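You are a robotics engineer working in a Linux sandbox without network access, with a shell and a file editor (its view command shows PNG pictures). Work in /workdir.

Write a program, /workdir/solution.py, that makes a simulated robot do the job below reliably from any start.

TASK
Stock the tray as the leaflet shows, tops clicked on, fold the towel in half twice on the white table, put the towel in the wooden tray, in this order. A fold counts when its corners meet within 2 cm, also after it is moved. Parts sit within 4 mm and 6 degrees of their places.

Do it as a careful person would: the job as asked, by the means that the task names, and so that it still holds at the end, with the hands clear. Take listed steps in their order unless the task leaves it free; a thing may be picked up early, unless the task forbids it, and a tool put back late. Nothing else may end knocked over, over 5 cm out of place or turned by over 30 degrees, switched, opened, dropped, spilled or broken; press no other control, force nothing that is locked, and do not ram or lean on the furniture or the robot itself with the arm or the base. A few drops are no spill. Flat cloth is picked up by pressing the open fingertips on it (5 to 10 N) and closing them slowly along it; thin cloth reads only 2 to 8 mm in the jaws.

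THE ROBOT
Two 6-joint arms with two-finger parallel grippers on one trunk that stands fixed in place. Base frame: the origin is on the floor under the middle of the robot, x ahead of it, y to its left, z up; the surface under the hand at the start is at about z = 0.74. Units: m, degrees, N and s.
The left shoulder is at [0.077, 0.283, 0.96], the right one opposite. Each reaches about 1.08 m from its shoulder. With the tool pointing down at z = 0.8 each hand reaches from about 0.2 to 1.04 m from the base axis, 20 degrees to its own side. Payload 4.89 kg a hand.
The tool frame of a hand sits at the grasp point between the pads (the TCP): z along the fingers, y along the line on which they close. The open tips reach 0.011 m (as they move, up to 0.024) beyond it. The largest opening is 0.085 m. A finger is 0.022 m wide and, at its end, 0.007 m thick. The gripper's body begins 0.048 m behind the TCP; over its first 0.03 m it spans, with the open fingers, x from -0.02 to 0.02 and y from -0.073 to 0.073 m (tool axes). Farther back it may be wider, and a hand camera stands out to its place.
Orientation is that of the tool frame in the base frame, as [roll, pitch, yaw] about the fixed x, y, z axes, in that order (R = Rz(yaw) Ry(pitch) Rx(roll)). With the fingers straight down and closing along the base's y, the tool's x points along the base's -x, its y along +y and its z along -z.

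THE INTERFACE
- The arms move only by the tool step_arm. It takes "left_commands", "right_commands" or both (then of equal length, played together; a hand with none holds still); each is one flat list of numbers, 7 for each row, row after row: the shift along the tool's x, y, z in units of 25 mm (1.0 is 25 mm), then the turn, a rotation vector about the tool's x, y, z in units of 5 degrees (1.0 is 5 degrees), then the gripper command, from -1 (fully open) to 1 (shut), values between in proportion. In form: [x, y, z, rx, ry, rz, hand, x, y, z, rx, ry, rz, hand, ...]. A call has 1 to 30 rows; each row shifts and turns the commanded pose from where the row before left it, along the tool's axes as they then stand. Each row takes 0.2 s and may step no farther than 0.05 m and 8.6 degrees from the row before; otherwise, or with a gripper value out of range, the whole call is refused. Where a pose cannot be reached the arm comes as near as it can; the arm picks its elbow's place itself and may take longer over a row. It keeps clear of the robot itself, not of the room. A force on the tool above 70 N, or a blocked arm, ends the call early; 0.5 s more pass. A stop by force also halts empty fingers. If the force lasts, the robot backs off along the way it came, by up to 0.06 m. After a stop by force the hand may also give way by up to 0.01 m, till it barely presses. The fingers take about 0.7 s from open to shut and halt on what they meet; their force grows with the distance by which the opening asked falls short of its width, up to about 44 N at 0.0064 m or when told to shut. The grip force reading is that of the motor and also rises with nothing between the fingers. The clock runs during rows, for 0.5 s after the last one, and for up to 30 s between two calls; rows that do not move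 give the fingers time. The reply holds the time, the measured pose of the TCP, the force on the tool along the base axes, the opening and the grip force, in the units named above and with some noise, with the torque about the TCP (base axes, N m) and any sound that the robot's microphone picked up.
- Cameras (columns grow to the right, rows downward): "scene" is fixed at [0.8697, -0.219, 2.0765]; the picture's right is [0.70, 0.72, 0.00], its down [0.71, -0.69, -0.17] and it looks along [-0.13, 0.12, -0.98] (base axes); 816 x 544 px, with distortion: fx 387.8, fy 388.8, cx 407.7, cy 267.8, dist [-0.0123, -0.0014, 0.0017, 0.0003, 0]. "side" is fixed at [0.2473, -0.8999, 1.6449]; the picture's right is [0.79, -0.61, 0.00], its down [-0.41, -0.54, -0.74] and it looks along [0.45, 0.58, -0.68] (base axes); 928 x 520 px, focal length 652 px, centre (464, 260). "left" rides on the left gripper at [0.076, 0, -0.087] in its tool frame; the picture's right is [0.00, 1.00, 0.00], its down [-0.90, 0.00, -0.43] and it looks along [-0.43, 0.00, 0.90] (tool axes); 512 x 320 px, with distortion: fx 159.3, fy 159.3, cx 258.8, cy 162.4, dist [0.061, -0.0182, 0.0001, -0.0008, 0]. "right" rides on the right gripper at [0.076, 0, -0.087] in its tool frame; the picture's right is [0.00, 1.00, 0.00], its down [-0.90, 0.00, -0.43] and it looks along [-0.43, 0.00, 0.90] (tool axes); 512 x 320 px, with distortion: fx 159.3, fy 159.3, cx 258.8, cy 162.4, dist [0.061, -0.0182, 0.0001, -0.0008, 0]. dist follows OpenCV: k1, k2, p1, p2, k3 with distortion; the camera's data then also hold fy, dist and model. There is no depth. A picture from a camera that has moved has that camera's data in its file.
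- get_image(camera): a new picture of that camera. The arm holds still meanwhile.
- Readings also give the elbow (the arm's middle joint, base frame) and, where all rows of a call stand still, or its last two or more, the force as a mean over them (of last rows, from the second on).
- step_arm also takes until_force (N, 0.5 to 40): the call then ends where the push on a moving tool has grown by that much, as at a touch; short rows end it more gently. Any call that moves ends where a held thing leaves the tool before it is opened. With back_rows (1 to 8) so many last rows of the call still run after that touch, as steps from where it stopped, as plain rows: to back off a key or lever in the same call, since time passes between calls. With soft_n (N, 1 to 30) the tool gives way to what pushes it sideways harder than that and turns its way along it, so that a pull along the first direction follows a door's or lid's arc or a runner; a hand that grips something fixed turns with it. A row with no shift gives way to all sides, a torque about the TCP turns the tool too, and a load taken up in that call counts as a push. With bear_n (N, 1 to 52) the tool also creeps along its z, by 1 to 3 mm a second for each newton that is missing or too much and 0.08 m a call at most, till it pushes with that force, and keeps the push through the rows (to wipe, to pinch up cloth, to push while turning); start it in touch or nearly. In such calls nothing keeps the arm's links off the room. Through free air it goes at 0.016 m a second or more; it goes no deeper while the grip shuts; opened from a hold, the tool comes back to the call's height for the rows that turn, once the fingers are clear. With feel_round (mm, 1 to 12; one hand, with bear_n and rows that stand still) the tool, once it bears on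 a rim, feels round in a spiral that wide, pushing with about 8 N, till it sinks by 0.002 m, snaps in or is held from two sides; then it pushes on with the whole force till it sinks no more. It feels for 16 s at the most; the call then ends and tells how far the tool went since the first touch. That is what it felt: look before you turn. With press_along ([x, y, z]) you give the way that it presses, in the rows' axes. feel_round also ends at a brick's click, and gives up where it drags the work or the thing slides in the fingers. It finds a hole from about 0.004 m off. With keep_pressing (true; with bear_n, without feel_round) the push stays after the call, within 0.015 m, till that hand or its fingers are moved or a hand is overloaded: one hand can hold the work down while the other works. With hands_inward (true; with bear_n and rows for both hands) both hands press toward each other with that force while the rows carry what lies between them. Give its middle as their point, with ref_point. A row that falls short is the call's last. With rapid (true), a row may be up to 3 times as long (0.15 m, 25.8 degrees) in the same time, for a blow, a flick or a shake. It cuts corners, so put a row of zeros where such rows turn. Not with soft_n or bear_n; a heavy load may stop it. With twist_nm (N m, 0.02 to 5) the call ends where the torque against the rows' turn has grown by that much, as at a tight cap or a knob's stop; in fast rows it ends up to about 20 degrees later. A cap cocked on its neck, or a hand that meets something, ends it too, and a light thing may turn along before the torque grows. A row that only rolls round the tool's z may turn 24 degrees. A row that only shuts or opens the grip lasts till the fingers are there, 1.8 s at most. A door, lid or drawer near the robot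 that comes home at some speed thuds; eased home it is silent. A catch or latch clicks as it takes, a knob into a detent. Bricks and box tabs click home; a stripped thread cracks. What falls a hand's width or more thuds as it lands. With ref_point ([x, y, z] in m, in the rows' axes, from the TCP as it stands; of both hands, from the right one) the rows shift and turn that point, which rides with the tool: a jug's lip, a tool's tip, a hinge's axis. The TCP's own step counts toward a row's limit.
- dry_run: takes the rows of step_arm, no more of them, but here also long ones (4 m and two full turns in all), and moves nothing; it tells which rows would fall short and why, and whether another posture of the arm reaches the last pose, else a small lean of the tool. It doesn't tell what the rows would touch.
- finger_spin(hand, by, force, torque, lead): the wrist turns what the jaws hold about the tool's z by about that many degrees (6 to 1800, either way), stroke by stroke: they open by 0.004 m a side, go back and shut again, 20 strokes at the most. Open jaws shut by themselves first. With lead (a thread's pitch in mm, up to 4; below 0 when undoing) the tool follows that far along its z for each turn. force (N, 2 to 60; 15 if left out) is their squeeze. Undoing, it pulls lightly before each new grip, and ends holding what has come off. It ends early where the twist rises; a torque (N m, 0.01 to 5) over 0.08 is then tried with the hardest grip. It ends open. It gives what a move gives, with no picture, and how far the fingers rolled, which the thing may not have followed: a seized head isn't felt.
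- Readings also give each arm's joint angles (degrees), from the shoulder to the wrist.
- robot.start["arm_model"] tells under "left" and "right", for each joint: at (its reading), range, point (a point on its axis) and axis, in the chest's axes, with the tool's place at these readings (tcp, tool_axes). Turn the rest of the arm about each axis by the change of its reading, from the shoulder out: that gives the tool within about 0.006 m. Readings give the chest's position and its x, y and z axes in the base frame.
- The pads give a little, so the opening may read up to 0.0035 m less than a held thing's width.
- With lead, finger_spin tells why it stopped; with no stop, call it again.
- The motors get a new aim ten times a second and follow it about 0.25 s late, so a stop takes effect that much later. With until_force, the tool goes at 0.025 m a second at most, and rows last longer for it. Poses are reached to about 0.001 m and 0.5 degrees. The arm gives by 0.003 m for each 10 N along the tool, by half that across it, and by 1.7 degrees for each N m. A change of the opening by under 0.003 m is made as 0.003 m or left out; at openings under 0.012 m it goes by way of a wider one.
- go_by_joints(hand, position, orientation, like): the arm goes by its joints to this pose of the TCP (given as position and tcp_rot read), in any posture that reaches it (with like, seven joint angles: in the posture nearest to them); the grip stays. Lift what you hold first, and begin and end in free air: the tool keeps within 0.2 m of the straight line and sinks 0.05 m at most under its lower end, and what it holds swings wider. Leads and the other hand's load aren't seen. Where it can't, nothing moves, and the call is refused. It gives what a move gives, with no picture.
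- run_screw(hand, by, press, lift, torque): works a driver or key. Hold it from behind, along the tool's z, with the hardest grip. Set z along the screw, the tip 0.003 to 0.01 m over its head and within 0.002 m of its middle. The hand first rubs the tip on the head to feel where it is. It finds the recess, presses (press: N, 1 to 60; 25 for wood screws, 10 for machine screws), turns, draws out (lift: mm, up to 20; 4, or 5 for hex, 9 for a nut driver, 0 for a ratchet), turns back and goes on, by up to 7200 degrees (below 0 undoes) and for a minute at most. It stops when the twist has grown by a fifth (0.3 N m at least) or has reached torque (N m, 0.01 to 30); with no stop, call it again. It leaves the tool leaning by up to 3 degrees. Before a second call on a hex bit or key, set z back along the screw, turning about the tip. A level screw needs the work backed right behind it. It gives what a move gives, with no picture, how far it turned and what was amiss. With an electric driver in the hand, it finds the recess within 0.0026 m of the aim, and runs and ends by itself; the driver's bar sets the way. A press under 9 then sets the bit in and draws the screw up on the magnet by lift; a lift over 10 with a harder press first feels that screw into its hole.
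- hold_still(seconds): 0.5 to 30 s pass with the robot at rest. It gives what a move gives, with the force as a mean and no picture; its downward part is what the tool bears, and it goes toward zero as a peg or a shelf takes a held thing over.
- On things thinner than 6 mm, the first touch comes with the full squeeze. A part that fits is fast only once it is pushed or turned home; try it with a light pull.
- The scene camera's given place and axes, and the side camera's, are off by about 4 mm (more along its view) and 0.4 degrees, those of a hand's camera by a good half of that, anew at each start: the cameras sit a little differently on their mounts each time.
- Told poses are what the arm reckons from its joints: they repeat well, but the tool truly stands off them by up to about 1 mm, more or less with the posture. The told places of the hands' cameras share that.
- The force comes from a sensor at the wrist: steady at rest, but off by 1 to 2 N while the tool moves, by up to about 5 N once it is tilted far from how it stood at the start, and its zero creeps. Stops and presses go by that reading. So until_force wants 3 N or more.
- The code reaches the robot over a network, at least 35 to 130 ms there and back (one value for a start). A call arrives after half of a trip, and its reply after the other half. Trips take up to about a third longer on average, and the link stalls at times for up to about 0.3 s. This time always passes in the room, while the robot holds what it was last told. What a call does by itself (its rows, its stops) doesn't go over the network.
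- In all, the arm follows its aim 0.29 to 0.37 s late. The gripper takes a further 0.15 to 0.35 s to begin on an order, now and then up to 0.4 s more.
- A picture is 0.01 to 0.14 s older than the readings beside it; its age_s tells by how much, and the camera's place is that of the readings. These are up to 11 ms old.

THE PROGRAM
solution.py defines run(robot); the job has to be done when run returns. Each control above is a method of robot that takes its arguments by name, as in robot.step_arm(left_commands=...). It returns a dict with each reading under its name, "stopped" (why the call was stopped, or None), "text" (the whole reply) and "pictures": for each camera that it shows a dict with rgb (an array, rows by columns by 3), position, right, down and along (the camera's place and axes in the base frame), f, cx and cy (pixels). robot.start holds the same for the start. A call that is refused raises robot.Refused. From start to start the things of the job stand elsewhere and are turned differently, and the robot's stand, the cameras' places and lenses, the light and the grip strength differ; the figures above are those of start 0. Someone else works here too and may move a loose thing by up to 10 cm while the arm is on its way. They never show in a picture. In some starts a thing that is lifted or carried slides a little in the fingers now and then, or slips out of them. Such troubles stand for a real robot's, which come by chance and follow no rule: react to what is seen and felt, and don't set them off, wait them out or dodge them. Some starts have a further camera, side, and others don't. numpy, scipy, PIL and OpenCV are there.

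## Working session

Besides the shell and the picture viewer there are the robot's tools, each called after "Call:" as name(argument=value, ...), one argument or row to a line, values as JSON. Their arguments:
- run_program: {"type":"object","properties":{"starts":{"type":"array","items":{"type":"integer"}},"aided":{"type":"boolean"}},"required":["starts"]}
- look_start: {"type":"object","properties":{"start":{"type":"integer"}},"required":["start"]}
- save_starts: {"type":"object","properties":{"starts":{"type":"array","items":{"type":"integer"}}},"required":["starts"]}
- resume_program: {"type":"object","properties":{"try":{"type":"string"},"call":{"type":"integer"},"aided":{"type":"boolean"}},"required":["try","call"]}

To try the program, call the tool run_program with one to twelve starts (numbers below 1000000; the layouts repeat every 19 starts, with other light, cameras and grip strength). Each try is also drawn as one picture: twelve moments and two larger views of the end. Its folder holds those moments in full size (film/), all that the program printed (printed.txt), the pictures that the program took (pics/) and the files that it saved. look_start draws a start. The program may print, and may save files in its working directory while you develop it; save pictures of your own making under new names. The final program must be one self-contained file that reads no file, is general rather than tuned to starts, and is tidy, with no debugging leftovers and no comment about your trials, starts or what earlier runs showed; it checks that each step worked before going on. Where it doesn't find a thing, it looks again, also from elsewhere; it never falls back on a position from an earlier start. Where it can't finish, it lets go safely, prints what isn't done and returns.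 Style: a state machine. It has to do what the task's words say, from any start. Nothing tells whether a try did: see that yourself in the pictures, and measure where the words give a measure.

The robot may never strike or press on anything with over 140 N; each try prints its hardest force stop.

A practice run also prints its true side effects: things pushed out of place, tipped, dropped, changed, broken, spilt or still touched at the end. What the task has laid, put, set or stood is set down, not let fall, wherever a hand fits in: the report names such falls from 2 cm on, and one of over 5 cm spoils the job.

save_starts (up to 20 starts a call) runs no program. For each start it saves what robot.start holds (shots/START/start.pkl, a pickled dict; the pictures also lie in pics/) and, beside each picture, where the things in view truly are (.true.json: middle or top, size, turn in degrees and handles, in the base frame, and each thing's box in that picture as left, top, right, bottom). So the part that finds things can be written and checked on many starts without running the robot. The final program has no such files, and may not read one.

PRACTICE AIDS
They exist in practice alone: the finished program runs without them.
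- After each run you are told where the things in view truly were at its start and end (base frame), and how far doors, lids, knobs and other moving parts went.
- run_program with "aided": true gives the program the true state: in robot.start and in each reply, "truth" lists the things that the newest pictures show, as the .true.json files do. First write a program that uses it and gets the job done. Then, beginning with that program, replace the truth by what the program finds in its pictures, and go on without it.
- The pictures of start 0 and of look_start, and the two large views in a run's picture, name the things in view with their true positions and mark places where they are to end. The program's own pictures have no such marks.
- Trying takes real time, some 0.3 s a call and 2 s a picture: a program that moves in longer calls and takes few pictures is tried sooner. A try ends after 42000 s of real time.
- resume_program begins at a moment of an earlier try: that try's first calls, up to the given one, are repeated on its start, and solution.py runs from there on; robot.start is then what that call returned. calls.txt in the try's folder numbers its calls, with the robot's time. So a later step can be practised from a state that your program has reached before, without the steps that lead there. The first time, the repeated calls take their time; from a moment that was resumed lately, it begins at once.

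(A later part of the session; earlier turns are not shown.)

Call:
run_program(
  starts=[0,1,2,3,6,7,8,10,12,13,16,17],
  aided=true,
)

```text
start 0: the program ran to its end; ended at 542 s after 291 calls; force stops 0; side effects: none; picture: runs/012_start0/film.png
truly, at the start (base frame, m): oil cruet middle [0.553, 0.446, 0.791], turned 141.0 degrees; vinegar cruet middle [0.773, 0.436, 0.791], turned -87.0 degrees; salt shaker middle [0.511, 0.214, 0.77], turned -170.0 degrees; pepper shaker middle [0.479, 0.445, 0.77], turned 21.0 degrees; pourer middle [0.645, 0.357, 0.75], turned 96.0 degrees; pourer middle [0.764, 0.329, 0.75], turned 135.0 degrees; shaker top middle [0.839, 0.214, 0.748], turned 27.0 degrees; shaker top middle [0.73, 0.23, 0.748], turned 170.0 degrees; towel middle [0.537, 0.044, 0.761], its own corners [[0.499, -0.074, 0.744], [0.581, -0.073, 0.741], [0.578, 0.137, 0.741], [0.432, 0.096, 0.742]], 25% lying open; white table top [0.734, -0.07, 0.74], turned -90.0 degrees; wooden tray top [0.535, -0.365, 0.746], turned -90.0 degrees; pourer holder middle [0.484, 0.345, 0.75], turned -90.0 degrees; wooden tray middle [0.569, -0.365, 0.753], turned -90.0 degrees; leaflet middle [0.891, -0.38, 0.873], turned -83.0 degrees
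truly, at the end (base frame, m): oil cruet middle [0.671, -0.266, 0.797], turned 172.0 degrees; vinegar cruet middle [0.672, -0.332, 0.797], turned -72.0 degrees; salt shaker middle [0.671, -0.398, 0.776], turned -154.0 degrees; pepper shaker middle [0.672, -0.464, 0.776], turned 42.0 degrees; pourer middle [0.672, -0.332, 0.862], turned -162.0 degrees; pourer middle [0.671, -0.266, 0.862], turned -172.0 degrees; shaker top middle [0.518, -0.156, 0.748], turned 22.0 degrees; shaker top middle [0.73, 0.23, 0.748], turned 170.0 degrees; towel middle [0.537, 0.044, 0.761], its own corners [[0.499, -0.074, 0.744], [0.581, -0.073, 0.741], [0.578, 0.137, 0.741], [0.432, 0.096, 0.742]], 25% lying open; white table top [0.734, -0.07, 0.74], turned -90.0 degrees; wooden tray top [0.535, -0.365, 0.746], turned -90.0 degrees; pourer holder middle [0.484, 0.345, 0.75], turned -90.0 degrees
a hand did not get where it should (stopped in row 6 (left hand): the held thing left the tool; the commanded pose is now the measured one)
a hand did not get where it should (stopped in row 5 (right hand): the held thing left the tool; the commanded pose is now the measured one)
the pourer is not where it was
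a hand did not get where it should (stopped in row 14 (left hand): the held thing left the tool; the commanded pose is now the measured one)
the top slipped from the jaws
the top is not where it was
Not done: the top for well 3, the top for well 4, a fold of the towel, a fold of the towel, the towel in the tray

start 1: the program ran to its end; ended at 500 s after 273 calls; force stops 0; side effects: none; picture: runs/012_start1/film.png
truly, at the start (base frame, m): oil cruet middle [0.703, 0.537, 0.791], turned 29.0 degrees; vinegar cruet middle [0.661, 0.291, 0.791], turned 114.0 degrees; salt shaker middle [0.627, 0.528, 0.77], turned 64.0 degrees; pepper shaker middle [0.926, 0.526, 0.77], turned -91.0 degrees; pourer middle [0.669, 0.357, 0.75], turned -114.0 degrees; pourer middle [0.566, 0.343, 0.75], turned 164.0 degrees; shaker top middle [0.793, 0.456, 0.748], turned 33.0 degrees; shaker top middle [0.874, 0.35, 0.748], turned -27.0 degrees; towel middle [0.723, 0.095, 0.76], its own corners [[0.738, -0.029, 0.741], [0.795, 0.055, 0.741], [0.803, 0.218, 0.741], [0.573, 0.114, 0.742]], 29% lying open; white table top [0.884, 0.03, 0.74], turned -90.0 degrees; wooden tray top [0.685, -0.265, 0.746], turned -90.0 degrees; pourer holder middle [0.634, 0.445, 0.75], turned -90.0 degrees; wooden tray middle [0.719, -0.265, 0.753], turned -90.0 degrees
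truly, at the end (base frame, m): oil cruet middle [0.822, -0.165, 0.797], turned 44.0 degrees; vinegar cruet middle [0.661, 0.291, 0.791], turned 114.0 degrees; salt shaker middle [0.627, 0.528, 0.77], turned 64.0 degrees; pepper shaker middle [0.926, 0.526, 0.77], turned -91.0 degrees; pourer middle [0.669, 0.357, 0.75], turned -114.0 degrees; pourer middle [0.566, 0.343, 0.75], turned 164.0 degrees; shaker top middle [0.793, 0.456, 0.748], turned 33.0 degrees; shaker top middle [0.874, 0.35, 0.748], turned -27.0 degrees; towel middle [0.754, 0.077, 0.769], its own corners [[0.693, 0.049, 0.741], [0.831, 0.081, 0.744], [0.786, 0.063, 0.781], [0.693, 0.078, 0.743]], 18% lying open; white table top [0.884, 0.03, 0.74], turned -90.0 degrees; wooden tray top [0.685, -0.265, 0.746], turned -90.0 degrees
the oil is not fast in its place
uncover does not help
uncover does not help
uncover does not help
uncover does not help
uncover does not help
Not done: the oil for well 1, the vinegar for well 2, the pourer for well 1, the pourer for well 2, the salt for well 3, the pepper for well 4, the top for well 3, the top for well 4, a fold of the towel, a fold of the towel, the towel in the tray

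start 2: the program ran to its end; ended at 431 s after 249 calls; force stops 0; side effects: cruet oil broken; picture: runs/012_start2/film.png
truly, at the start (base frame, m): oil cruet middle [0.555, 0.452, 0.791], turned -127.0 degrees; vinegar cruet middle [0.92, 0.374, 0.791], turned -145.0 degrees; salt shaker middle [0.588, 0.199, 0.77], turned 171.0 degrees; pepper shaker middle [0.856, 0.11, 0.77], turned -84.0 degrees; pourer middle [0.682, 0.295, 0.75], turned 122.0 degrees; pourer middle [0.499, 0.134, 0.75], turned 146.0 degrees; shaker top middle [0.757, 0.39, 0.748], turned -17.0 degrees; shaker top middle [0.907, 0.178, 0.748], turned -113.0 degrees; towel middle [0.685, 0.065, 0.76], its own corners [[0.65, -0.068, 0.741], [0.744, -0.038, 0.744], [0.811, 0.178, 0.756], [0.558, 0.149, 0.741]], 33% lying open; white table top [0.834, -0.07, 0.74], turned -90.0 degrees; wooden tray top [0.635, -0.365, 0.746], turned -90.0 degrees; pourer holder middle [0.584, 0.345, 0.75], turned -90.0 degrees; wooden tray middle [0.669, -0.365, 0.753], turned -90.0 degrees; leaflet middle [0.996, -0.181, 0.873], turned -102.0 degrees
truly, at the end (base frame, m): oil cruet middle [-7.793, 0.55, -59.995], turned -158.0 degrees; vinegar cruet middle [0.92, 0.374, 0.791], turned -145.0 degrees; salt shaker middle [0.588, 0.199, 0.77], turned 171.0 degrees; pepper shaker middle [0.856, 0.11, 0.77], turned -84.0 degrees; pourer middle [0.682, 0.295, 0.75], turned 122.0 degrees; pourer middle [0.499, 0.134, 0.75], turned 146.0 degrees; shaker top middle [0.757, 0.39, 0.748], turned -17.0 degrees; shaker top middle [0.907, 0.178, 0.748], turned -113.0 degrees; towel middle [0.72, 0.127, 0.768], its own corners [[0.699, 0.148, 0.741], [0.774, 0.071, 0.741], [0.711,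 0.108, 0.741], [0.62, 0.16, 0.741]], 18% lying open; white table top [0.834, -0.07, 0.74], turned -90.0 degrees; wooden tray top [0.635, -0.365, 0.746], turned -90.0 degrees
a hand did not get where it should (stopped in row 6 (left hand): the held thing left the tool; the commanded pose is now the measured one)
uncover does not help
uncover does not help
uncover does not help
uncover does not help
uncover does not help
Not done: the oil for well 1, the vinegar for well 2, the pourer for well 1, the pourer for well 2, the salt for well 3, the pepper for well 4, the top for well 3, the top for well 4, a fold of the towel, a fold of the towel, the towel in the tray

start 3: the program ran to its end; ended at 1149 s after 609 calls; force stops 0; side effects: none; picture: runs/012_start3/film.png
truly, at the start (base frame, m): oil cruet middle [0.581, 0.152, 0.791], turned 176.0 degrees; vinegar cruet middle [0.51, 0.206, 0.791], turned -77.0 degrees; salt shaker middle [0.926, 0.135, 0.77], turned -90.0 degrees; pepper shaker middle [0.507, 0.385, 0.77], turned 2.0 degrees; pourer middle [0.601, 0.436, 0.75], turned 146.0 degrees; pourer middle [0.438, 0.206, 0.75], turned -179.0 degrees; shaker top middle [0.816, 0.172, 0.748], turned 141.0 degrees; shaker top middle [0.816, 0.328, 0.748], turned 159.0 degrees; towel middle [0.581, -0.039, 0.763], its own corners [[0.563, -0.152, 0.741], [0.649, -0.088, 0.741], [0.644, 0.097, 0.769], [0.516, -0.048, 0.743]], 23% lying open; white table top [0.784, -0.12, 0.74], turned -90.0 degrees; wooden tray top [0.585, -0.415, 0.746], turned -90.0 degrees; pourer holder middle [0.534, 0.295, 0.75], turned -90.0 degrees; wooden tray middle [0.619, -0.415, 0.753], turned -90.0 degrees; leaflet middle [0.91, -0.223, 0.873],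 turned -90.0 degrees
truly, at the end (base frame, m): oil cruet middle [0.719, -0.292, 0.797], turned -168.0 degrees; vinegar cruet middle [0.72, -0.357, 0.797], turned -61.0 degrees; salt shaker middle [0.724, -0.424, 0.776], turned -74.0 degrees; pepper shaker middle [0.726, -0.488, 0.776], turned 22.0 degrees; pourer middle [0.72, -0.357, 0.862], turned 172.0 degrees; pourer middle [0.719, -0.292, 0.862], turned 171.0 degrees; shaker top middle [0.724, -0.424, 0.807], turned 157.0 degrees; shaker top middle [0.715, -0.557, 0.749], turned 35.0 degrees; towel middle [0.618, 0.079, 0.769], its own corners [[0.582, 0.092, 0.743], [0.652, 0.114, 0.745], [0.604, 0.079, 0.75], [0.563, 0.148, 0.742]], 16% lying open; white table top [0.784, -0.12, 0.74], turned -90.0 degrees; wooden tray top [0.586, -0.395, 0.746], turned -88.0 degrees
the pepper is not in the jaws
the top is not fast in its place
the top is not fast in its place
the top is not fast in its place
the top is not fast in its place
uncover does not help
Not done: the top for well 4, a fold of the towel, a fold of the towel, the towel in the tray

start 6: the program ran to its end; ended at 914 s after 495 calls; force stops 0; side effects: none; picture: runs/012_start6/film.png
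truly, at the start (base frame, m): oil cruet middle [0.574, 0.272, 0.791], turned -102.0 degrees; vinegar cruet middle [0.763, 0.309, 0.791], turned 92.0 degrees; salt shaker middle [0.575, 0.487, 0.77], turned -1.0 degrees; pepper shaker middle [0.941, 0.271, 0.77], turned 33.0 degrees; pourer middle [0.668, 0.205, 0.75], turned -151.0 degrees; pourer middle [0.79, 0.415, 0.75], turned -155.0 degrees; shaker top middle [0.668, 0.468, 0.748], turned -33.0 degrees; shaker top middle [1.018, 0.38, 0.748], turned -110.0 degrees; towel middle [0.771, 0.072, 0.762], its own corners [[0.727, -0.026, 0.741], [0.808, 0.024, 0.741], [0.819, 0.199, 0.778], [0.642, 0.089, 0.763]], 22% lying open; white table top [0.884, -0.02, 0.74], turned -90.0 degrees; wooden tray top [0.685, -0.315, 0.746], turned -90.0 degrees; wooden tray middle [0.719, -0.315, 0.753], turned -90.0 degrees; pourer holder middle [0.634, 0.395, 0.75], turned -90.0 degrees; leaflet middle [1.007, -0.29, 0.873], turned -84.0 degrees
truly, at the end (base frame, m): oil cruet middle [0.821, -0.216, 0.797], turned -74.0 degrees; vinegar cruet middle [0.822, -0.282, 0.797], turned 115.0 degrees; salt shaker middle [0.821, -0.348, 0.776], turned 10.0 degrees; pepper shaker middle [0.82, -0.415, 0.776], turned -84.0 degrees; pourer middle [0.821, -0.216, 0.862], turned -170.0 degrees; pourer middle [0.822, -0.282, 0.862], turned -136.0 degrees; shaker top middle [0.668, 0.468, 0.748], turned -33.0 degrees; shaker top middle [1.018, 0.38, 0.748], turned -110.0 degrees; towel middle [0.727, 0.083, 0.771], its own corners [[0.739, 0.074, 0.741], [0.691, 0.115, 0.748], [0.819, 0.046, 0.744], [0.702, 0.163, 0.741]], 17% lying open; white table top [0.884, -0.02, 0.74], turned -90.0 degrees; wooden tray top [0.685, -0.315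, 0.746], turned -90.0 degrees
a hand did not get where it should (stopped in row 6 (right hand): the held thing left the tool; the commanded pose is now the measured one)
a hand did not get where it should (stopped in row 6 (right hand): the held thing left the tool; the commanded pose is now the measured one)
the pepper is not fast in its place
uncover does not help
the pepper is not where it was
uncover does not help
Not done: the pepper for well 4, the top for well 3, the top for well 4, a fold of the towel, a fold of the towel, the towel in the tray

start 7: the program ran to its end; ended at 502 s after 281 calls; force stops 0; side effects: none; picture: runs/012_start7/film.png
truly, at the start (base frame, m): oil cruet middle [0.682, 0.476, 0.791], turned -171.0 degrees; vinegar cruet middle [1.092, 0.124, 0.791], turned -23.0 degrees; salt shaker middle [0.679, 0.099, 0.77], turned -128.0 degrees; pepper shaker middle [0.924, 0.233, 0.77], turned -47.0 degrees; pourer middle [0.633, 0.27, 0.75], turned -118.0 degrees; pourer middle [0.767, 0.473, 0.75], turned -166.0 degrees; shaker top middle [0.748, 0.265, 0.748], turned 127.0 degrees; shaker top middle [0.915, 0.335, 0.748], turned 39.0 degrees; towel middle [0.791, 0.012, 0.762], its own corners [[0.776, -0.121, 0.741], [0.851, -0.051, 0.741], [0.875, 0.16, 0.741], [0.653, 0.069, 0.794]], 31% lying open; white table top [0.934, -0.07, 0.74], turned -90.0 degrees; wooden tray top [0.735, -0.365, 0.746], turned -90.0 degrees; pourer holder middle [0.684, 0.345, 0.75], turned -90.0 degrees; wooden tray middle [0.769, -0.365, 0.753], turned -90.0 degrees
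truly, at the end (base frame, m): oil cruet middle [0.872, -0.265, 0.797], turned -154.0 degrees; vinegar cruet middle [1.092, 0.124, 0.791], turned -23.0 degrees; salt shaker middle [0.679, 0.099, 0.77], turned -128.0 degrees; pepper shaker middle [0.924, 0.233, 0.77], turned -47.0 degrees; pourer middle [0.633, 0.27, 0.75], turned -118.0 degrees; pourer middle [0.767, 0.473, 0.75], turned -166.0 degrees; shaker top middle [0.748, 0.265, 0.748], turned 127.0 degrees; shaker top middle [0.915, 0.335, 0.748], turned 39.0 degrees; towel middle [0.838, 0.021, 0.769], its own corners [[0.8, 0.045, 0.741], [0.792, 0.018, 0.741], [0.798, 0.051, 0.741], [0.823, 0.058, 0.747]], 15% lying open; white table top [0.934, -0.07, 0.74], turned -90.0 degrees; wooden tray top [0.735, -0.365, 0.746], turned -90.0 degrees
the oil is not fast in its place
uncover does not help
uncover does not help
uncover does not help
uncover does not help
uncover does not help
Not done: the oil for well 1, the vinegar for well 2, the pourer for well 1, the pourer for well 2, the salt for well 3, the pepper for well 4, the top for well 3, the top for well 4, a fold of the towel, a fold of the towel, the towel in the tray

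start 8: the program ran to its end; ended at 502 s after 288 calls; force stops 0; side effects: none; picture: runs/012_start8/film.png
truly, at the start (base frame, m): oil cruet middle [0.45, 0.249, 0.791], turned 31.0 degrees; vinegar cruet middle [0.613, 0.311, 0.791], turned -50.0 degrees; salt shaker middle [0.883, 0.236, 0.77], turned -88.0 degrees; pepper shaker middle [0.693, 0.323, 0.77], turned 93.0 degrees; pourer middle [0.456, 0.448, 0.75], turned 47.0 degrees; pourer middle [0.512, 0.279, 0.75], turned -173.0 degrees; shaker top middle [0.484, 0.517, 0.748], turned 43.0 degrees; shaker top middle [0.771, 0.418, 0.748], turned -160.0 degrees; towel middle [0.607, 0.068, 0.764], its own corners [[0.552, -0.048, 0.745], [0.65, -0.006, 0.741], [0.713, 0.191, 0.741], [0.573, 0.106, 0.773]], 25% lying open; white table top [0.734, -0.02, 0.74], turned -90.0 degrees; wooden tray top [0.535, -0.315, 0.746], turned -90.0 degrees; pourer holder middle [0.484, 0.395, 0.75], turned -90.0 degrees; wooden tray middle [0.569, -0.315, 0.753], turned -90.0 degrees; leaflet middle [0.911, -0.157, 0.873], turned -85.0 degrees
truly, at the end (base frame, m): oil cruet middle [0.671, -0.216, 0.797], turned 46.0 degrees; vinegar cruet middle [0.613, 0.311, 0.791], turned -50.0 degrees; salt shaker middle [0.883, 0.236, 0.77], turned -88.0 degrees; pepper shaker middle [0.693, 0.323, 0.77], turned 93.0 degrees; pourer middle [0.456, 0.448, 0.75], turned 47.0 degrees; pourer middle [0.512, 0.279, 0.75], turned -173.0 degrees; shaker top middle [0.567, 0.494, 0.748], turned 34.0 degrees; shaker top middle [0.771, 0.418, 0.748], turned -160.0 degrees; towel middle [0.575, -0.008, 0.768], its own corners [[0.524, 0.018, 0.741], [0.643, -0.045, 0.741], [0.604, 0.01, 0.741], [0.504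, 0.056, 0.741]], 18% lying open; white table top [0.734, -0.02, 0.74], turned -90.0 degrees; wooden tray top [0.535, -0.315, 0.746], turned -90.0 degrees; pourer holder middle [0.484, 0.395, 0.75], turned -90.0 degrees
the oil is not fast in its place
uncover does not help
uncover does not help
uncover does not help
uncover does not help
uncover does not help
Not done: the oil for well 1, the vinegar for well 2, the pourer for well 1, the pourer for well 2, the salt for well 3, the pepper for well 4, the top for well 3, the top for well 4, a fold of the towel, a fold of the towel, the towel in the tray

start 10: the program ran to its end; ended at 524 s after 285 calls; force stops 0; side effects: none; picture: runs/012_start10/film.png
truly, at the start (base frame, m): oil cruet middle [0.626, 0.198, 0.791], turned 176.0 degrees; vinegar cruet middle [0.517, 0.104, 0.791], turned 28.0 degrees; salt shaker middle [0.861, 0.315, 0.77], turned -46.0 degrees; pepper shaker middle [0.732, 0.32, 0.77], turned -33.0 degrees; pourer middle [0.658, 0.321, 0.75], turned -26.0 degrees; pourer middle [0.741, 0.415, 0.75], turned 47.0 degrees; shaker top middle [0.555, 0.463, 0.748], turned 138.0 degrees; shaker top middle [0.819, 0.433, 0.748], turned 63.0 degrees; towel middle [0.712, 0.02, 0.761], its own corners [[0.675, -0.102, 0.741], [0.77, -0.051, 0.741], [0.819, 0.143, 0.761], [0.648, 0.066, 0.774]], 27% lying open; white table top [0.834, -0.07, 0.74], turned -90.0 degrees; wooden tray top [0.635, -0.365, 0.746], turned -90.0 degrees; pourer holder middle [0.584, 0.345, 0.75], turned -90.0 degrees; wooden tray middle [0.669, -0.365, 0.753], turned -90.0 degrees
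truly, at the end (base frame, m): oil cruet middle [0.772, -0.265, 0.797], turned -170.0 degrees; vinegar cruet middle [0.517, 0.104, 0.791], turned 28.0 degrees; salt shaker middle [0.861, 0.315, 0.77], turned -46.0 degrees; pepper shaker middle [0.678, 0.265, 0.77], turned -31.0 degrees; pourer middle [0.658, 0.321, 0.75], turned -26.0 degrees; pourer middle [0.741, 0.415, 0.75], turned 47.0 degrees; shaker top middle [0.555, 0.463, 0.748], turned 138.0 degrees; shaker top middle [0.819, 0.433, 0.748], turned 63.0 degrees; towel middle [0.684, -0.036, 0.766], its own corners [[0.661, -0.046, 0.743], [0.69, -0.017, 0.743], [0.754, -0.048, 0.741], [0.685, 0.037, 0.744]], 17% lying open; white table top [0.834, -0.07, 0.74], turned -90.0 degrees; wooden tray top [0.635, -0.365, 0.746], turned -90.0 degrees
the oil is not fast in its place
uncover does not help
uncover does not help
uncover does not help
uncover does not help
uncover does not help
Not done: the oil for well 1, the vinegar for well 2, the pourer for well 1, the pourer for well 2, the salt for well 3, the pepper for well 4, the top for well 3, the top for well 4, a fold of the towel, a fold of the towel, the towel in the tray

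start 12: the program ran to its end; ended at 386 s after 227 calls; force stops 0; side effects: none; picture: runs/012_start12/film.png
truly, at the start (base frame, m): oil cruet middle [0.489, 0.054, 0.791], turned -68.0 degrees; vinegar cruet middle [0.69, 0.225, 0.791], turned 166.0 degrees; salt shaker middle [0.631, 0.333, 0.77], turned 21.0 degrees; pepper shaker middle [0.495, 0.217, 0.77], turned -127.0 degrees; pourer middle [0.467, 0.309, 0.75], turned -150.0 degrees; pourer middle [0.781, 0.265, 0.75], turned 140.0 degrees; shaker top middle [0.846, 0.372, 0.748], turned -134.0 degrees; shaker top middle [0.493, 0.387, 0.748], turned 7.0 degrees; towel middle [0.635, -0.045, 0.762], its own corners [[0.573, -0.157, 0.741], [0.661, -0.163, 0.744], [0.748, 0.086, 0.761], [0.543, 0.052, 0.742]], 28% lying open; white table top [0.784, -0.12, 0.74], turned -90.0 degrees; wooden tray top [0.585, -0.415, 0.746], turned -90.0 degrees; pourer holder middle [0.534, 0.295, 0.75], turned -90.0 degrees; wooden tray middle [0.619, -0.415, 0.753], turned -90.0 degrees; leaflet middle [0.925, -0.245, 0.873], turned -87.0 degrees
truly, at the end (base frame, m): oil cruet middle [0.721, -0.316, 0.797], turned -50.0 degrees; vinegar cruet middle [0.721, -0.382, 0.797], turned -179.0 degrees; salt shaker middle [0.631, 0.333, 0.77], turned 21.0 degrees; pepper shaker middle [0.544, -0.22, 0.77], turned -129.0 degrees; pourer middle [0.467, 0.309, 0.75], turned -150.0 degrees; pourer middle [0.721, -0.316, 0.862], turned -155.0 degrees; shaker top middle [0.846, 0.372, 0.748], turned -134.0 degrees; shaker top middle [0.724, -0.2, 0.748], turned 8.0 degrees; towel middle [0.635, -0.045, 0.762], its own corners [[0.573, -0.157, 0.741], [0.661, -0.163, 0.744], [0.748, 0.086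, 0.761], [0.543, 0.052, 0.742]], 28% lying open; white table top [0.784, -0.12, 0.74], turned -90.0 degrees; wooden tray top [0.585, -0.415, 0.746], turned -90.0 degrees
there is no room to take the pourer
there is no room to take the pourer
there is no room to take the pourer
there is no room to take the pourer
make_room does not help
make_room does not help
Not done: the pourer for well 2, the salt for well 3, the pepper for well 4, the top for well 3, the top for well 4, a fold of the towel, a fold of the towel, the towel in the tray

start 13: the program ran to its end; ended at 456 s after 268 calls; force stops 0; side effects: none; picture: runs/012_start13/film.png
truly, at the start (base frame, m): oil cruet middle [0.64, 0.241, 0.791], turned -150.0 degrees; vinegar cruet middle [0.511, 0.408, 0.791], turned -176.0 degrees; salt shaker middle [0.524, 0.155, 0.77], turned -132.0 degrees; pepper shaker middle [0.557, 0.476, 0.77], turned -7.0 degrees; pourer middle [0.741, 0.31, 0.75], turned -28.0 degrees; pourer middle [0.495, 0.269, 0.75], turned 141.0 degrees; shaker top middle [0.822, 0.216, 0.748], turned 176.0 degrees; shaker top middle [0.886, 0.333, 0.748], turned -61.0 degrees; towel middle [0.724, 0.015, 0.761], its own corners [[0.698, -0.106, 0.741], [0.778, -0.045, 0.741], [0.828, 0.138, 0.741], [0.634, 0.072, 0.759]], 27% lying open; white table top [0.834, -0.07, 0.74], turned -90.0 degrees; wooden tray top [0.635, -0.365, 0.746], turned -90.0 degrees; pourer holder middle [0.584, 0.345, 0.75], turned -90.0 degrees; wooden tray middle [0.669, -0.365, 0.753], turned -90.0 degrees
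truly, at the end (base frame, m): oil cruet middle [0.771, -0.267, 0.797], turned -135.0 degrees; vinegar cruet middle [0.511, 0.408, 0.791], turned -176.0 degrees; salt shaker middle [0.524, 0.155, 0.77], turned -132.0 degrees; pepper shaker middle [0.557, 0.476, 0.77], turned -7.0 degrees; pourer middle [0.741, 0.31, 0.75], turned -28.0 degrees; pourer middle [0.495, 0.269, 0.75], turned 141.0 degrees; shaker top middle [0.822, 0.216, 0.748], turned 176.0 degrees; shaker top middle [0.886, 0.333, 0.748], turned -61.0 degrees; towel middle [0.684, -0.036, 0.769], its own corners [[0.721, -0.07, 0.744], [0.705, -0.085, 0.741], [0.765, -0.02, 0.741], [0.659, -0.062, 0.741]], 17% lying open; white table top [0.834, -0.07, 0.74], turned -90.0 degrees; wooden tray top [0.635, -0.365, 0.746], turned -90.0 degrees
the oil is not fast in its place
uncover does not help
uncover does not help
uncover does not help
uncover does not help
uncover does not help
Not done: the oil for well 1, the vinegar for well 2, the pourer for well 1, the pourer for well 2, the salt for well 3, the pepper for well 4, the top for well 3, the top for well 4, a fold of the towel, a fold of the towel, the towel in the tray

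start 16: the program ran to its end; ended at 886 s after 465 calls; force stops 0; side effects: none; picture: runs/012_start16/film.png
truly, at the start (base frame, m): oil cruet middle [0.748, 0.56, 0.791], turned 86.0 degrees; vinegar cruet middle [0.526, 0.355, 0.791], turned 101.0 degrees; salt shaker middle [0.526, 0.568, 0.77], turned 89.0 degrees; pepper shaker middle [0.605, 0.327, 0.77], turned -76.0 degrees; pourer middle [0.877, 0.504, 0.75], turned 82.0 degrees; pourer middle [0.773, 0.496, 0.75], turned 46.0 degrees; shaker top middle [0.75, 0.41, 0.748], turned 46.0 degrees; shaker top middle [0.946, 0.284, 0.748], turned 146.0 degrees; towel middle [0.642, 0.19, 0.765], its own corners [[0.61, 0.079, 0.741], [0.689, 0.14, 0.741], [0.734, 0.279, 0.741], [0.508, 0.254, 0.742]], 27% lying open; white table top [0.784, 0.03, 0.74], turned -90.0 degrees; wooden tray top [0.585, -0.265, 0.746], turned -90.0 degrees; pourer holder middle [0.534, 0.445, 0.75], turned -90.0 degrees; wooden tray middle [0.619, -0.265, 0.753], turned -90.0 degrees
truly, at the end (base frame, m): oil cruet middle [0.721, -0.166, 0.797], turned 100.0 degrees; vinegar cruet middle [0.721, -0.232, 0.797], turned 116.0 degrees; salt shaker middle [0.721, -0.299, 0.776], turned 103.0 degrees; pepper shaker middle [0.722, -0.364, 0.776], turned -62.0 degrees; pourer middle [0.721, -0.166, 0.862], turned 170.0 degrees; pourer middle [0.721, -0.232, 0.862], turned 171.0 degrees; shaker top middle [0.75, 0.41, 0.748], turned 46.0 degrees; shaker top middle [0.946, 0.284, 0.748], turned 146.0 degrees; towel middle [0.667, 0.169, 0.764], its own corners [[0.732, 0.149, 0.741], [0.698, 0.169, 0.741], [0.756, 0.095, 0.742], [0.6, 0.241, 0.747]], 18% lying open; white table top [0.784, 0.03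, 0.74], turned -90.0 degrees; wooden tray top [0.585, -0.265, 0.746], turned -90.0 degrees; pourer holder middle [0.534, 0.445, 0.75], turned -90.0 degrees
the pepper is not fast in its place
uncover does not help
uncover does not help
uncover does not help
uncover does not help
uncover does not help
Not done: the pepper for well 4, the top for well 3, the top for well 4, a fold of the towel, a fold of the towel, the towel in the tray

start 17: the program ran to its end; ended at 468 s after 269 calls; force stops 0; side effects: none; picture: runs/012_start17/film.png
truly, at the start (base frame, m): oil cruet middle [0.445, 0.514, 0.791], turned 60.0 degrees; vinegar cruet middle [0.825, 0.256, 0.791], turned -82.0 degrees; salt shaker middle [0.443, 0.268, 0.77], turned 106.0 degrees; pepper shaker middle [0.589, 0.487, 0.77], turned 96.0 degrees; pourer middle [0.575, 0.362, 0.75], turned 119.0 degrees; pourer middle [0.433, 0.357, 0.75], turned 52.0 degrees; shaker top middle [0.819, 0.374, 0.748], turned 71.0 degrees; shaker top middle [0.749, 0.221, 0.748], turned -5.0 degrees; towel middle [0.613, 0.035, 0.763], its own corners [[0.578, -0.082, 0.741], [0.653, -0.017, 0.741], [0.698, 0.154, 0.767], [0.58, 0.059, 0.777]], 22% lying open; white table top [0.734, -0.02, 0.74], turned -90.0 degrees; wooden tray top [0.535, -0.315, 0.746], turned -90.0 degrees; pourer holder middle [0.484, 0.395, 0.75], turned -90.0 degrees; wooden tray middle [0.569, -0.315, 0.753], turned -90.0 degrees; leaflet middle [0.922, -0.211, 0.873], turned -99.0 degrees
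truly, at the end (base frame, m): oil cruet middle [0.671, -0.216, 0.797], turned 73.0 degrees; vinegar cruet middle [0.825, 0.256, 0.791], turned -82.0 degrees; salt shaker middle [0.443, 0.268, 0.77], turned 106.0 degrees; pepper shaker middle [0.589, 0.487, 0.77], turned 96.0 degrees; pourer middle [0.575, 0.362, 0.75], turned 119.0 degrees; pourer middle [0.433, 0.357, 0.75], turned 52.0 degrees; shaker top middle [0.819, 0.374, 0.748], turned 71.0 degrees; shaker top middle [0.749, 0.221, 0.748], turned -5.0 degrees; towel middle [0.545, -0.012, 0.766], its own corners [[0.603, -0.021, 0.759], [0.596, -0.092, 0.741], [0.527, -0.056, 0.741], [0.51, 0.063, 0.741]], 17% lying open; white table top [0.734, -0.02, 0.74], turned -90.0 degrees; wooden tray top [0.535, -0.315, 0.746], turned -90.0 degrees; pourer holder middle [0.484, 0.395, 0.75], turned -90.0 degrees
the oil is not fast in its place
uncover does not help
uncover does not help
uncover does not help
uncover does not help
uncover does not help
Not done: the oil for well 1, the vinegar for well 2, the pourer for well 1, the pourer for well 2, the salt for well 3, the pepper for well 4, the top for well 3, the top for well 4, a fold of the towel, a fold of the towel, the towel in the tray
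```

```bash
cd /workdir && python dev/sm.py 012 && grep -h "examine right" runs/012_start{1,7,8,10,13,17,16,6}/log.txt | cut -c1-170 | grep -E "746|oil|pepper" | head -50
```

```text
0 [631|541|c291] !![oil@28 SLIP] R !![pourer@116 SLIP] R !![pourer@161 the pourer is not where it was] R !![top@263 SLIP] recover !![top@265 the top slipped from the jaws] R !![top@288 the top is not where it was]
1 [1060|499|c273] !![oil@47 the oil is not fast in its place] R uncover survey uncover survey uncover survey uncover survey R R R R
2 [985|430|c249] !![oil@28 SLIP] R uncover survey uncover survey uncover survey uncover survey R R R R
3 [1938|1145|c609] !![pepper@155 the pepper is not in the jaws] R !![top@254 the top is not fast in its place] R turn_over !![top@308 the top is not fast in its place] R turn_over !![top@366 the top is not fast in its place] R turn_over !![top@419 the top is not fast in its place] R uncover survey uncover survey uncover survey uncover survey
6 [1582|913|c495] !![oil@38 SLIP] R !![pepper@191 SLIP] R !![pepper@224 the pepper is not fast in its place] R uncover survey uncover survey uncover survey uncover survey R !![pepper@461 the pepper is not where it was] R
7 [1050|500|c281] !![oil@50 the oil is not fast in its place] R uncover survey uncover survey uncover survey uncover survey R R R R
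8 [1112|501|c288] !![oil@46 the oil is not fast in its place] R uncover survey uncover survey uncover survey uncover survey R R R R
10 [1094|523|c285] !![oil@44 the oil is not fast in its place] R uncover survey uncover survey uncover survey uncover survey R R R R
12 [463|385|c227] make_roomx3 !![pourer@114 there is no room to take the pourer] R make_room !![pourer@138 there is no room to take the pourer] R make_room !![pourer@158 there is no room to take the pourer] R make_room !![pourer@179 there is no room to take the pourer] R R
13 [927|455|c268] !![oil@47 the oil is not fast in its place] R uncover survey uncover survey uncover survey uncover survey R R R R
16 [1631|882|c465] uncover survey !![pepper@207 the pepper is not fast in its place] R uncover survey uncover survey uncover survey R R R R
17 [1105|467|c269] !![oil@49 the oil is not fast in its place] R uncover survey uncover survey uncover survey uncover survey R R R R
[99|70|c36]   examine right oil True [644.7, -50.3, 740.0] dir 0 score 0.69 err [-0.3, -0.3, 0.0] tilt 0
[123|92|c47]   examine right oil False [820.8, -165.6, 746.0] dir 0 score 0.00 err [-1.2, -0.6, 0.0] tilt 0
[101|74|c39]   examine right oil True [694.4, -152.5, 740.0] dir 0 score 0.68 err [-0.6, -0.5, 0.0] tilt 0
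[123|93|c50]   examine right oil False [871.2, -266.6, 746.0] dir 0 score 0.00 err [-0.8, -1.6, 0.0] tilt 0
[91|61|c35]   examine right oil True [493.3, -99.1, 740.0] dir 0 score 0.67 err [-0.7, -0.1, 0.0] tilt 0
[115|80|c46]   examine right oil False [670.5, -215.3, 746.0] dir 0 score 0.00 err [-0.5, 0.7, 0.0] tilt 0
[89|63|c33]   examine right oil True [594.8, -130.3, 740.0] dir 0 score 0.65 err [-0.2, -0.3, 0.0] tilt 0
[115|84|c44]   examine right oil False [771.0, -265.6, 746.0] dir 0 score 0.00 err [-1.0, -0.6, 0.0] tilt 0
[93|69|c36]   examine right oil True [594.5, -131.3, 740.0] dir 0 score 0.68 err [0.5, -0.3, 0.0] tilt 0
[116|89|c47]   examine right oil False [771.4, -266.5, 746.0] dir 0 score 0.00 err [0.4, 0.5, 0.0] tilt 0
[98|68|c38]   examine right oil True [494.0, -98.7, 740.0] dir 0 score 0.70 err [-0.0, 0.3, 0.0] tilt 0
[120|88|c49]   examine right oil False [670.9, -215.8, 746.0] dir 0 score 0.00 err [-0.1, 0.2, 0.0] tilt 0
[101|74|c38]   examine right oil True [543.1, -30.5, 740.0] dir 0 score 0.70 err [0.1, 0.5, 0.0] tilt 0
[124|94|c49]   examine right oil True [720.9, -166.0, 746.0] dir 0 score 0.46 err [-0.1, 0.0, 0.0] tilt 0
[184|147|c73]   examine right vinegar True [720.8, -232.0, 746.0] dir 0 score 0.53 err [-0.2, 0.0, 0.0] tilt 0
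[396|325|c151]   examine right salt True [721.0, -298.3, 746.0] dir 0 score 0.70 err [-0.0, 0.7, 0.0] tilt 0
[655|421|c196]   examine right pepper True [545.0, -29.6, 740.0] dir 0 score 0.70 err [-0.0, 0.4, 0.0] tilt 0
[678|441|c207]   examine right pepper False [721.4, -363.7, 746.0] dir 0 score 0.00 err [-0.6, 0.3, 0.0] tilt 0
[716|475|c229]   examine right pepper False [491.6, -378.7, 766.0] dir 1 score 0.24 err [-200.4, -14.1, -10.0] tilt 0
[718|478|c231]   examine right pepper False [749.8, -581.8, 760.0] dir 180 score 0.22 err [-2.2, -217.8, -16.0] tilt 0
[939|561|c273]   examine right pepper False [491.3, -377.5, 766.0] dir -1 score 0.25 err [-200.7, -14.1, -10.0] tilt 0
[942|564|c275]   examine right pepper False [731.2, -581.1, 760.0] dir -179 score 0.22 err [-20.8, -217.7, -16.0] tilt 0
[1143|638|c312]   examine right pepper False [490.8, -379.5, 766.0] dir 1 score 0.26 err [-201.2, -14.9, -10.0] tilt 0
[1145|640|c314]   examine right pepper False [672.1, -582.1, 760.0] dir 0 score 0.23 err [-19.9, -218.1, -16.0] tilt 0
[1432|719|c354]   examine right pepper False [491.2, -379.3, 766.0] dir 1 score 0.26 err [-200.8, -14.6, -10.0] tilt 0
[1438|724|c358]   examine right pepper False [730.4, -580.9, 760.0] dir -179 score 0.21 err [-21.6, -217.6, -16.0] tilt 0
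[1440|726|c360]   examine right pepper False [570.8, -578.3, 760.0] dir -178 score 0.17 err [-181.2, -215.2, -16.0] tilt 0
[1478|757|c381]   examine right pepper False [491.0, -377.4, 766.0] dir -2 score 0.24 err [-201.0, -14.7, -10.0] tilt 0
[1481|760|c383]   examine right pepper False [751.7, -582.5, 760.0] dir 180 score 0.23 err [-0.3, -218.5, -16.0] tilt 0
[1521|795|c408]   examine right pepper False [491.2, -379.7, 766.0] dir 2 score 0.25 err [-200.8, -14.4, -10.0] tilt 0
[1523|798|c410]   examine right pepper False [672.4, -582.5, 760.0] dir 1 score 0.22 err [-19.6, -217.8, -16.0] tilt 0
[1526|800|c412]   examine right pepper False [571.8, -576.0, 760.0] dir -176 score 0.17 err [-180.2, -214.1, -16.0] tilt 0
[1569|833|c433]   examine right pepper False [491.8, -379.5, 766.0] dir 1 score 0.25 err [-200.2, -14.8, -10.0] tilt 0
[1572|836|c435]   examine right pepper False [735.7, -581.5, 760.0] dir -179 score 0.21 err [-16.3, -218.1, -16.0] tilt 0
[1619|874|c459]   examine right pepper False [491.3, -379.1, 766.0] dir 1 score 0.25 err [-200.7, -14.4, -10.0] tilt 0
[1622|876|c461]   examine right pepper False [731.8, -581.8, 760.0] dir 180 score 0.23 err [-20.2, -217.8, -16.0] tilt 0
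[91|61|c34]   examine right oil True [645.0, -79.9, 740.0] dir 0 score 0.71 err [0.0, 0.1, 0.0] tilt 0
[146|108|c61]   examine right oil True [651.9, -93.3, 740.0] dir 0 score 0.70 err [-0.1, -0.3, 0.0] tilt 0
[167|128|c72]   examine right oil True [820.8, -217.3, 746.0] dir 0 score 0.46 err [-0.2, -0.3, 0.0] tilt 0
[227|183|c97]   examine right vinegar True [821.3, -282.8, 746.0] dir 0 score 0.53 err [-0.7, -0.8, 0.0] tilt 0
[413|349|c173]   examine right salt True [821.4, -349.2, 746.0] dir 0 score 0.69 err [0.4, -1.2, 0.0] tilt 0
[451|384|c187]   examine right pepper True [644.1, -79.9, 740.0] dir 0 score 0.54 err [-0.9, 0.1, 0.0] tilt 0
[497|427|c213]   examine right pepper True [639.0, -64.8, 760.0] dir 96 score 0.71 err [-0.1, 0.0, -1.0] tilt 90
[526|452|c224]   examine right pepper False [821.2, -414.8, 746.0] dir 0 score 0.00 err [1.2, 0.2, 0.0] tilt 0
[565|488|c250]   examine right pepper False [591.2, -430.2, 766.0] dir 1 score 0.23 err [-198.8, -14.5, -10.0] tilt 0
[568|490|c252]   examine right pepper False [631.0, -619.1, 760.0] dir -87 score 0.18 err [-187.3, -234.1, -16.0] tilt 0
[571|493|c254]   examine right pepper False [909.0, -627.3, 740.0] dir 0 score 0.16 err [89.0, -212.3, -6.0] tilt 0
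[774|570|c292]   examine right pepper False [590.8, -430.2, 766.0] dir 2 score 0.23 err [-199.2, -14.3, -10.0] tilt 0
[776|573|c294]   examine right pepper False [630.6, -636.9, 760.0] dir 168 score 0.19 err [-218.8, -215.7, -16.0] tilt 0
[986|659|c342]   examine right pepper False [668.9, -633.1, 760.0] dir 179 score 0.21 err [-181.1, -217.5, -16.0] tilt 0
```

```bash
cd /workdir && cat dev/pv.py; for s in 1 7 8 10 13 17; do grep -B3 "examine right oil False" runs/012_start$s/log.txt | grep view | head -1; done; grep -B3 "examine right pepper False" runs/012_start16/log.txt | grep view | head -1;  grep -B3 "examine right pepper False" runs/012_start6/log.txt | grep view | head -1; grep -n -A25 "def check" dev/src_old1/*.py | head -60
```

```text
"""pv.py run:viewnumber ... -> view/out.png montage of stored views"""
import sys,pickle,cv2,numpy as np
def get(run,k): return pickle.load(open(f'/workdir/runs/{run}/views/{int(k):03d}.pkl','rb'))
def mont(ims,labels,cols,scale=1,out='/workdir/view/out.png'):
    h=max(i.shape[0] for i in ims); w=max(i.shape[1] for i in ims); rows=(len(ims)+cols-1)//cols
    M=np.zeros((rows*h,cols*w,3),np.uint8)
    for n,(i,l) in enumerate(zip(ims,labels)):
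        i=np.ascontiguousarray(i).copy(); cv2.putText(i,str(l),(3,14),0,0.5,(0,255,255),1); r,c=divmod(n,cols); M[r*h:r*h+i.shape[0],c*w:c*w+i.shape[1]]=i
    if scale!=1: M=cv2.resize(M,None,fx=scale,fy=scale,interpolation=cv2.INTER_CUBIC if scale>1 else cv2.INTER_AREA)
    cv2.imwrite(out,M[...,::-1])
if __name__=='__main__':
    cols=int(sys.argv[1]); ims=[];ls=[]
    for a in sys.argv[2:]:
        run,ks=a.split(':')
        for k in ks.split(','):
            v=get(run,k); im=v['rgb']; ims.append(im[:230] if v['camera'] in('left','right') else cv2.resize(im,(512,int(512*im.shape[0]/im.shape[1])))); ls.append(f'{run[4:]} {k} {v["camera"]}')
    mont(ims,ls,cols)
[123|92|c47]     view 16 right
[123|93|c50]     view 18 right
[115|80|c46]     view 16 right
[115|84|c44]     view 16 right
[116|89|c47]     view 16 right
[120|88|c49]     view 17 right
[678|441|c207]     view 44 right
[526|452|c224]     view 51 right
dev/src_old1/c_parts.py:182:    def checks(view):
dev/src_old1/c_parts.py-183-        colours, seen = chart.draw(view, z)
dev/src_old1/c_parts.py-184-        red = np.uint8(tints(colours)["towel"] > 0.5)
dev/src_old1/c_parts.py-185-        return cv2.morphologyEx(red, cv2.MORPH_CLOSE, chart.disc(0.025)), ramp(chart.around(seen, 0.015), 0.8, 1)
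dev/src_old1/c_parts.py-186-
dev/src_old1/c_parts.py-187-    mask = cv2.morphologyEx(np.uint8(blend(chart, views, checks) > 0.45), cv2.MORPH_OPEN, chart.disc(0.008))
dev/src_old1/c_parts.py-188-    count, labels, stats, _ = cv2.connectedComponentsWithStats(mask)
dev/src_old1/c_parts.py-189-    return labels == 1 + stats[1:, cv2.CC_STAT_AREA].argmax() if count > 1 else mask > 0
--
dev/src_old1/f_stock.py:196:    def check(self):
dev/src_old1/f_stock.py-197-        name, well = self.steps[0]
dev/src_old1/f_stock.py-198-        if name != "pourer":
dev/src_old1/f_stock.py-199-            self.examine("right", self.room.placed[name + str(well) if name in SEAT else name], tool(90), 0.06)
dev/src_old1/f_stock.py-200-        self.steps.pop(0)
dev/src_old1/f_stock.py-201-        return self.choose
--
dev/src_old1/h_towel.py:331:    def check_fold(self):
dev/src_old1/h_towel.py-332-        cloths = self.cloths({hand: at(corner.point, TABLE_Z + 0.004) for hand, corner in self.under.items()})
dev/src_old1/h_towel.py-333-        for hand, cloth in cloths.items():
dev/src_old1/h_towel.py-334-            self.corners[hand] = cloth.uppermost(OUTWARD[hand], cloth.outline(OUTWARD[hand]), self.corners[hand].pattern)
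dev/src_old1/h_towel.py-335-            self.under[hand].point -= self.corners[hand].point
dev/src_old1/h_towel.py-336-        if max(np.hypot(*corner.point[:2]) for corner in self.under.values()) > 0.014 or max(c.flaw for c in self.corners.values()) > 300:
dev/src_old1/h_towel.py-337-            raise Trouble("the corners of the first fold do not meet")
dev/src_old1/h_towel.py-338-        self.folds = 1
dev/src_old1/h_towel.py-339-        return self.take_end
dev/src_old1/h_towel.py-340-
dev/src_old1/h_towel.py-341-    def take_end(self):
dev/src_old1/h_towel.py-342-        """Brings the folded towel's right end over the table's edge and takes both its corners."""
dev/src_old1/h_towel.py-343-        under = self.under["right"].point
dev/src_old1/h_towel.py-344-        points = {hand: corner.point for hand, corner in self.corners.items()}
dev/src_old1/h_towel.py-345-        goals = {hand: at([self.spot(-OVERHANG - abs(self.under[hand].point[0]) / 2)[0], p[1]], p[2]) for hand, p in points.items()}
dev/src_old1/h_towel.py-346-        points = self.bring_out(points, goals, lambda cloth, hand: cloth.outline(OUTWARD[hand]))
dev/src_old1/h_towel.py-347-        if not self.scoop(PAGE_GRIPS, {"right": points["right"][1] + 0.02 + abs(under[1]) / 2}):
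dev/src_old1/h_towel.py-348-            raise Trouble("the towel's end did not come into the jaws")
dev/src_old1/h_towel.py-349-        push = max(self.spot(0.03)[0], 0.55) - points["right"][0]
dev/src_old1/h_towel.py-350-        self.press_on({"left": points["left"] + [0.08, -0.035, 0]})
dev/src_old1/h_towel.py-351-        self.both({hand: (self.rig.pose(hand)[0] + push * AHEAD, self.rig.pose(hand)[1]) for hand in HANDS}, pace=0.25, rest=1)
dev/src_old1/h_towel.py-352-        self.corners["left"].point = points["left"] + push * AHEAD
dev/src_old1/h_towel.py-353-        return self.turn_page
dev/src_old1/h_towel.py-354-
dev/src_old1/h_towel.py-355-    def turn_page(self):
dev/src_old1/h_towel.py-356-        """The second fold: the right end is turned over onto the left one."""
--
dev/src_old1/h_towel.py:374:    def check_page(self):
dev/src_old1/h_towel.py-375-        top = at(self.stack[0], TABLE_Z + 0.008)
dev/src_old1/h_towel.py-376-        cloths = self.cloths({"left": top, "right": top - LONG / 2 * LEFT})
dev/src_old1/h_towel.py-377-        self.points = {hand: cloth.outline(OUTWARD[hand]) for hand, cloth in cloths.items()}
dev/src_old1/h_towel.py-378-        corner = cloths["left"].uppermost(OUTWARD["left"], self.points["left"], self.under["right"].pattern[::-1])
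dev/src_old1/h_towel.py-379-        self.stack = np.vstack([self.stack, corner.point, corner.point - self.under["right"].point * [1, -1, 1]])[:, :2]
dev/src_old1/h_towel.py-380-        if max(apart(a, b) for a in self.stack for b in self.stack) > 0.018 or corner.flaw > 300:
dev/src_old1/h_towel.py-381-            raise Trouble("the corners of the second fold do not meet")
dev/src_old1/h_towel.py-382-        self.folds = 2
dev/src_old1/h_towel.py-383-        return self.take_folded
dev/src_old1/h_towel.py-384-
dev/src_old1/h_towel.py-385-    def take_folded(self):
dev/src_old1/h_towel.py-386-        """Brings the folded towel over the table's edge and takes all its layers."""
dev/src_old1/h_towel.py-387-        spread, width = np.ptp(self.stack, axis=0), apart(*self.points.values())
dev/src_old1/h_towel.py-388-        middle = max(self.spot(0, -0.13)[1], 0.0)
dev/src_old1/h_towel.py-389-        goals = {hand: at([self.spot(-OVERHANG - spread[0] / 2)[0], middle + width / 2 * SIDE[hand]], p[2]) for hand, p in self.points.items()}
dev/src_old1/h_towel.py-390-        self.points = self.bring_out(self.points, goals, lambda cloth, hand: cloth.outline(OUTWARD[hand]))
```

```bash
cd /workdir && python dev/pv.py 3 012_start1:16 012_start7:18 012_start8:16 012_start16:44 012_start6:51 012_start17:17
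```

```text
(no output)
```

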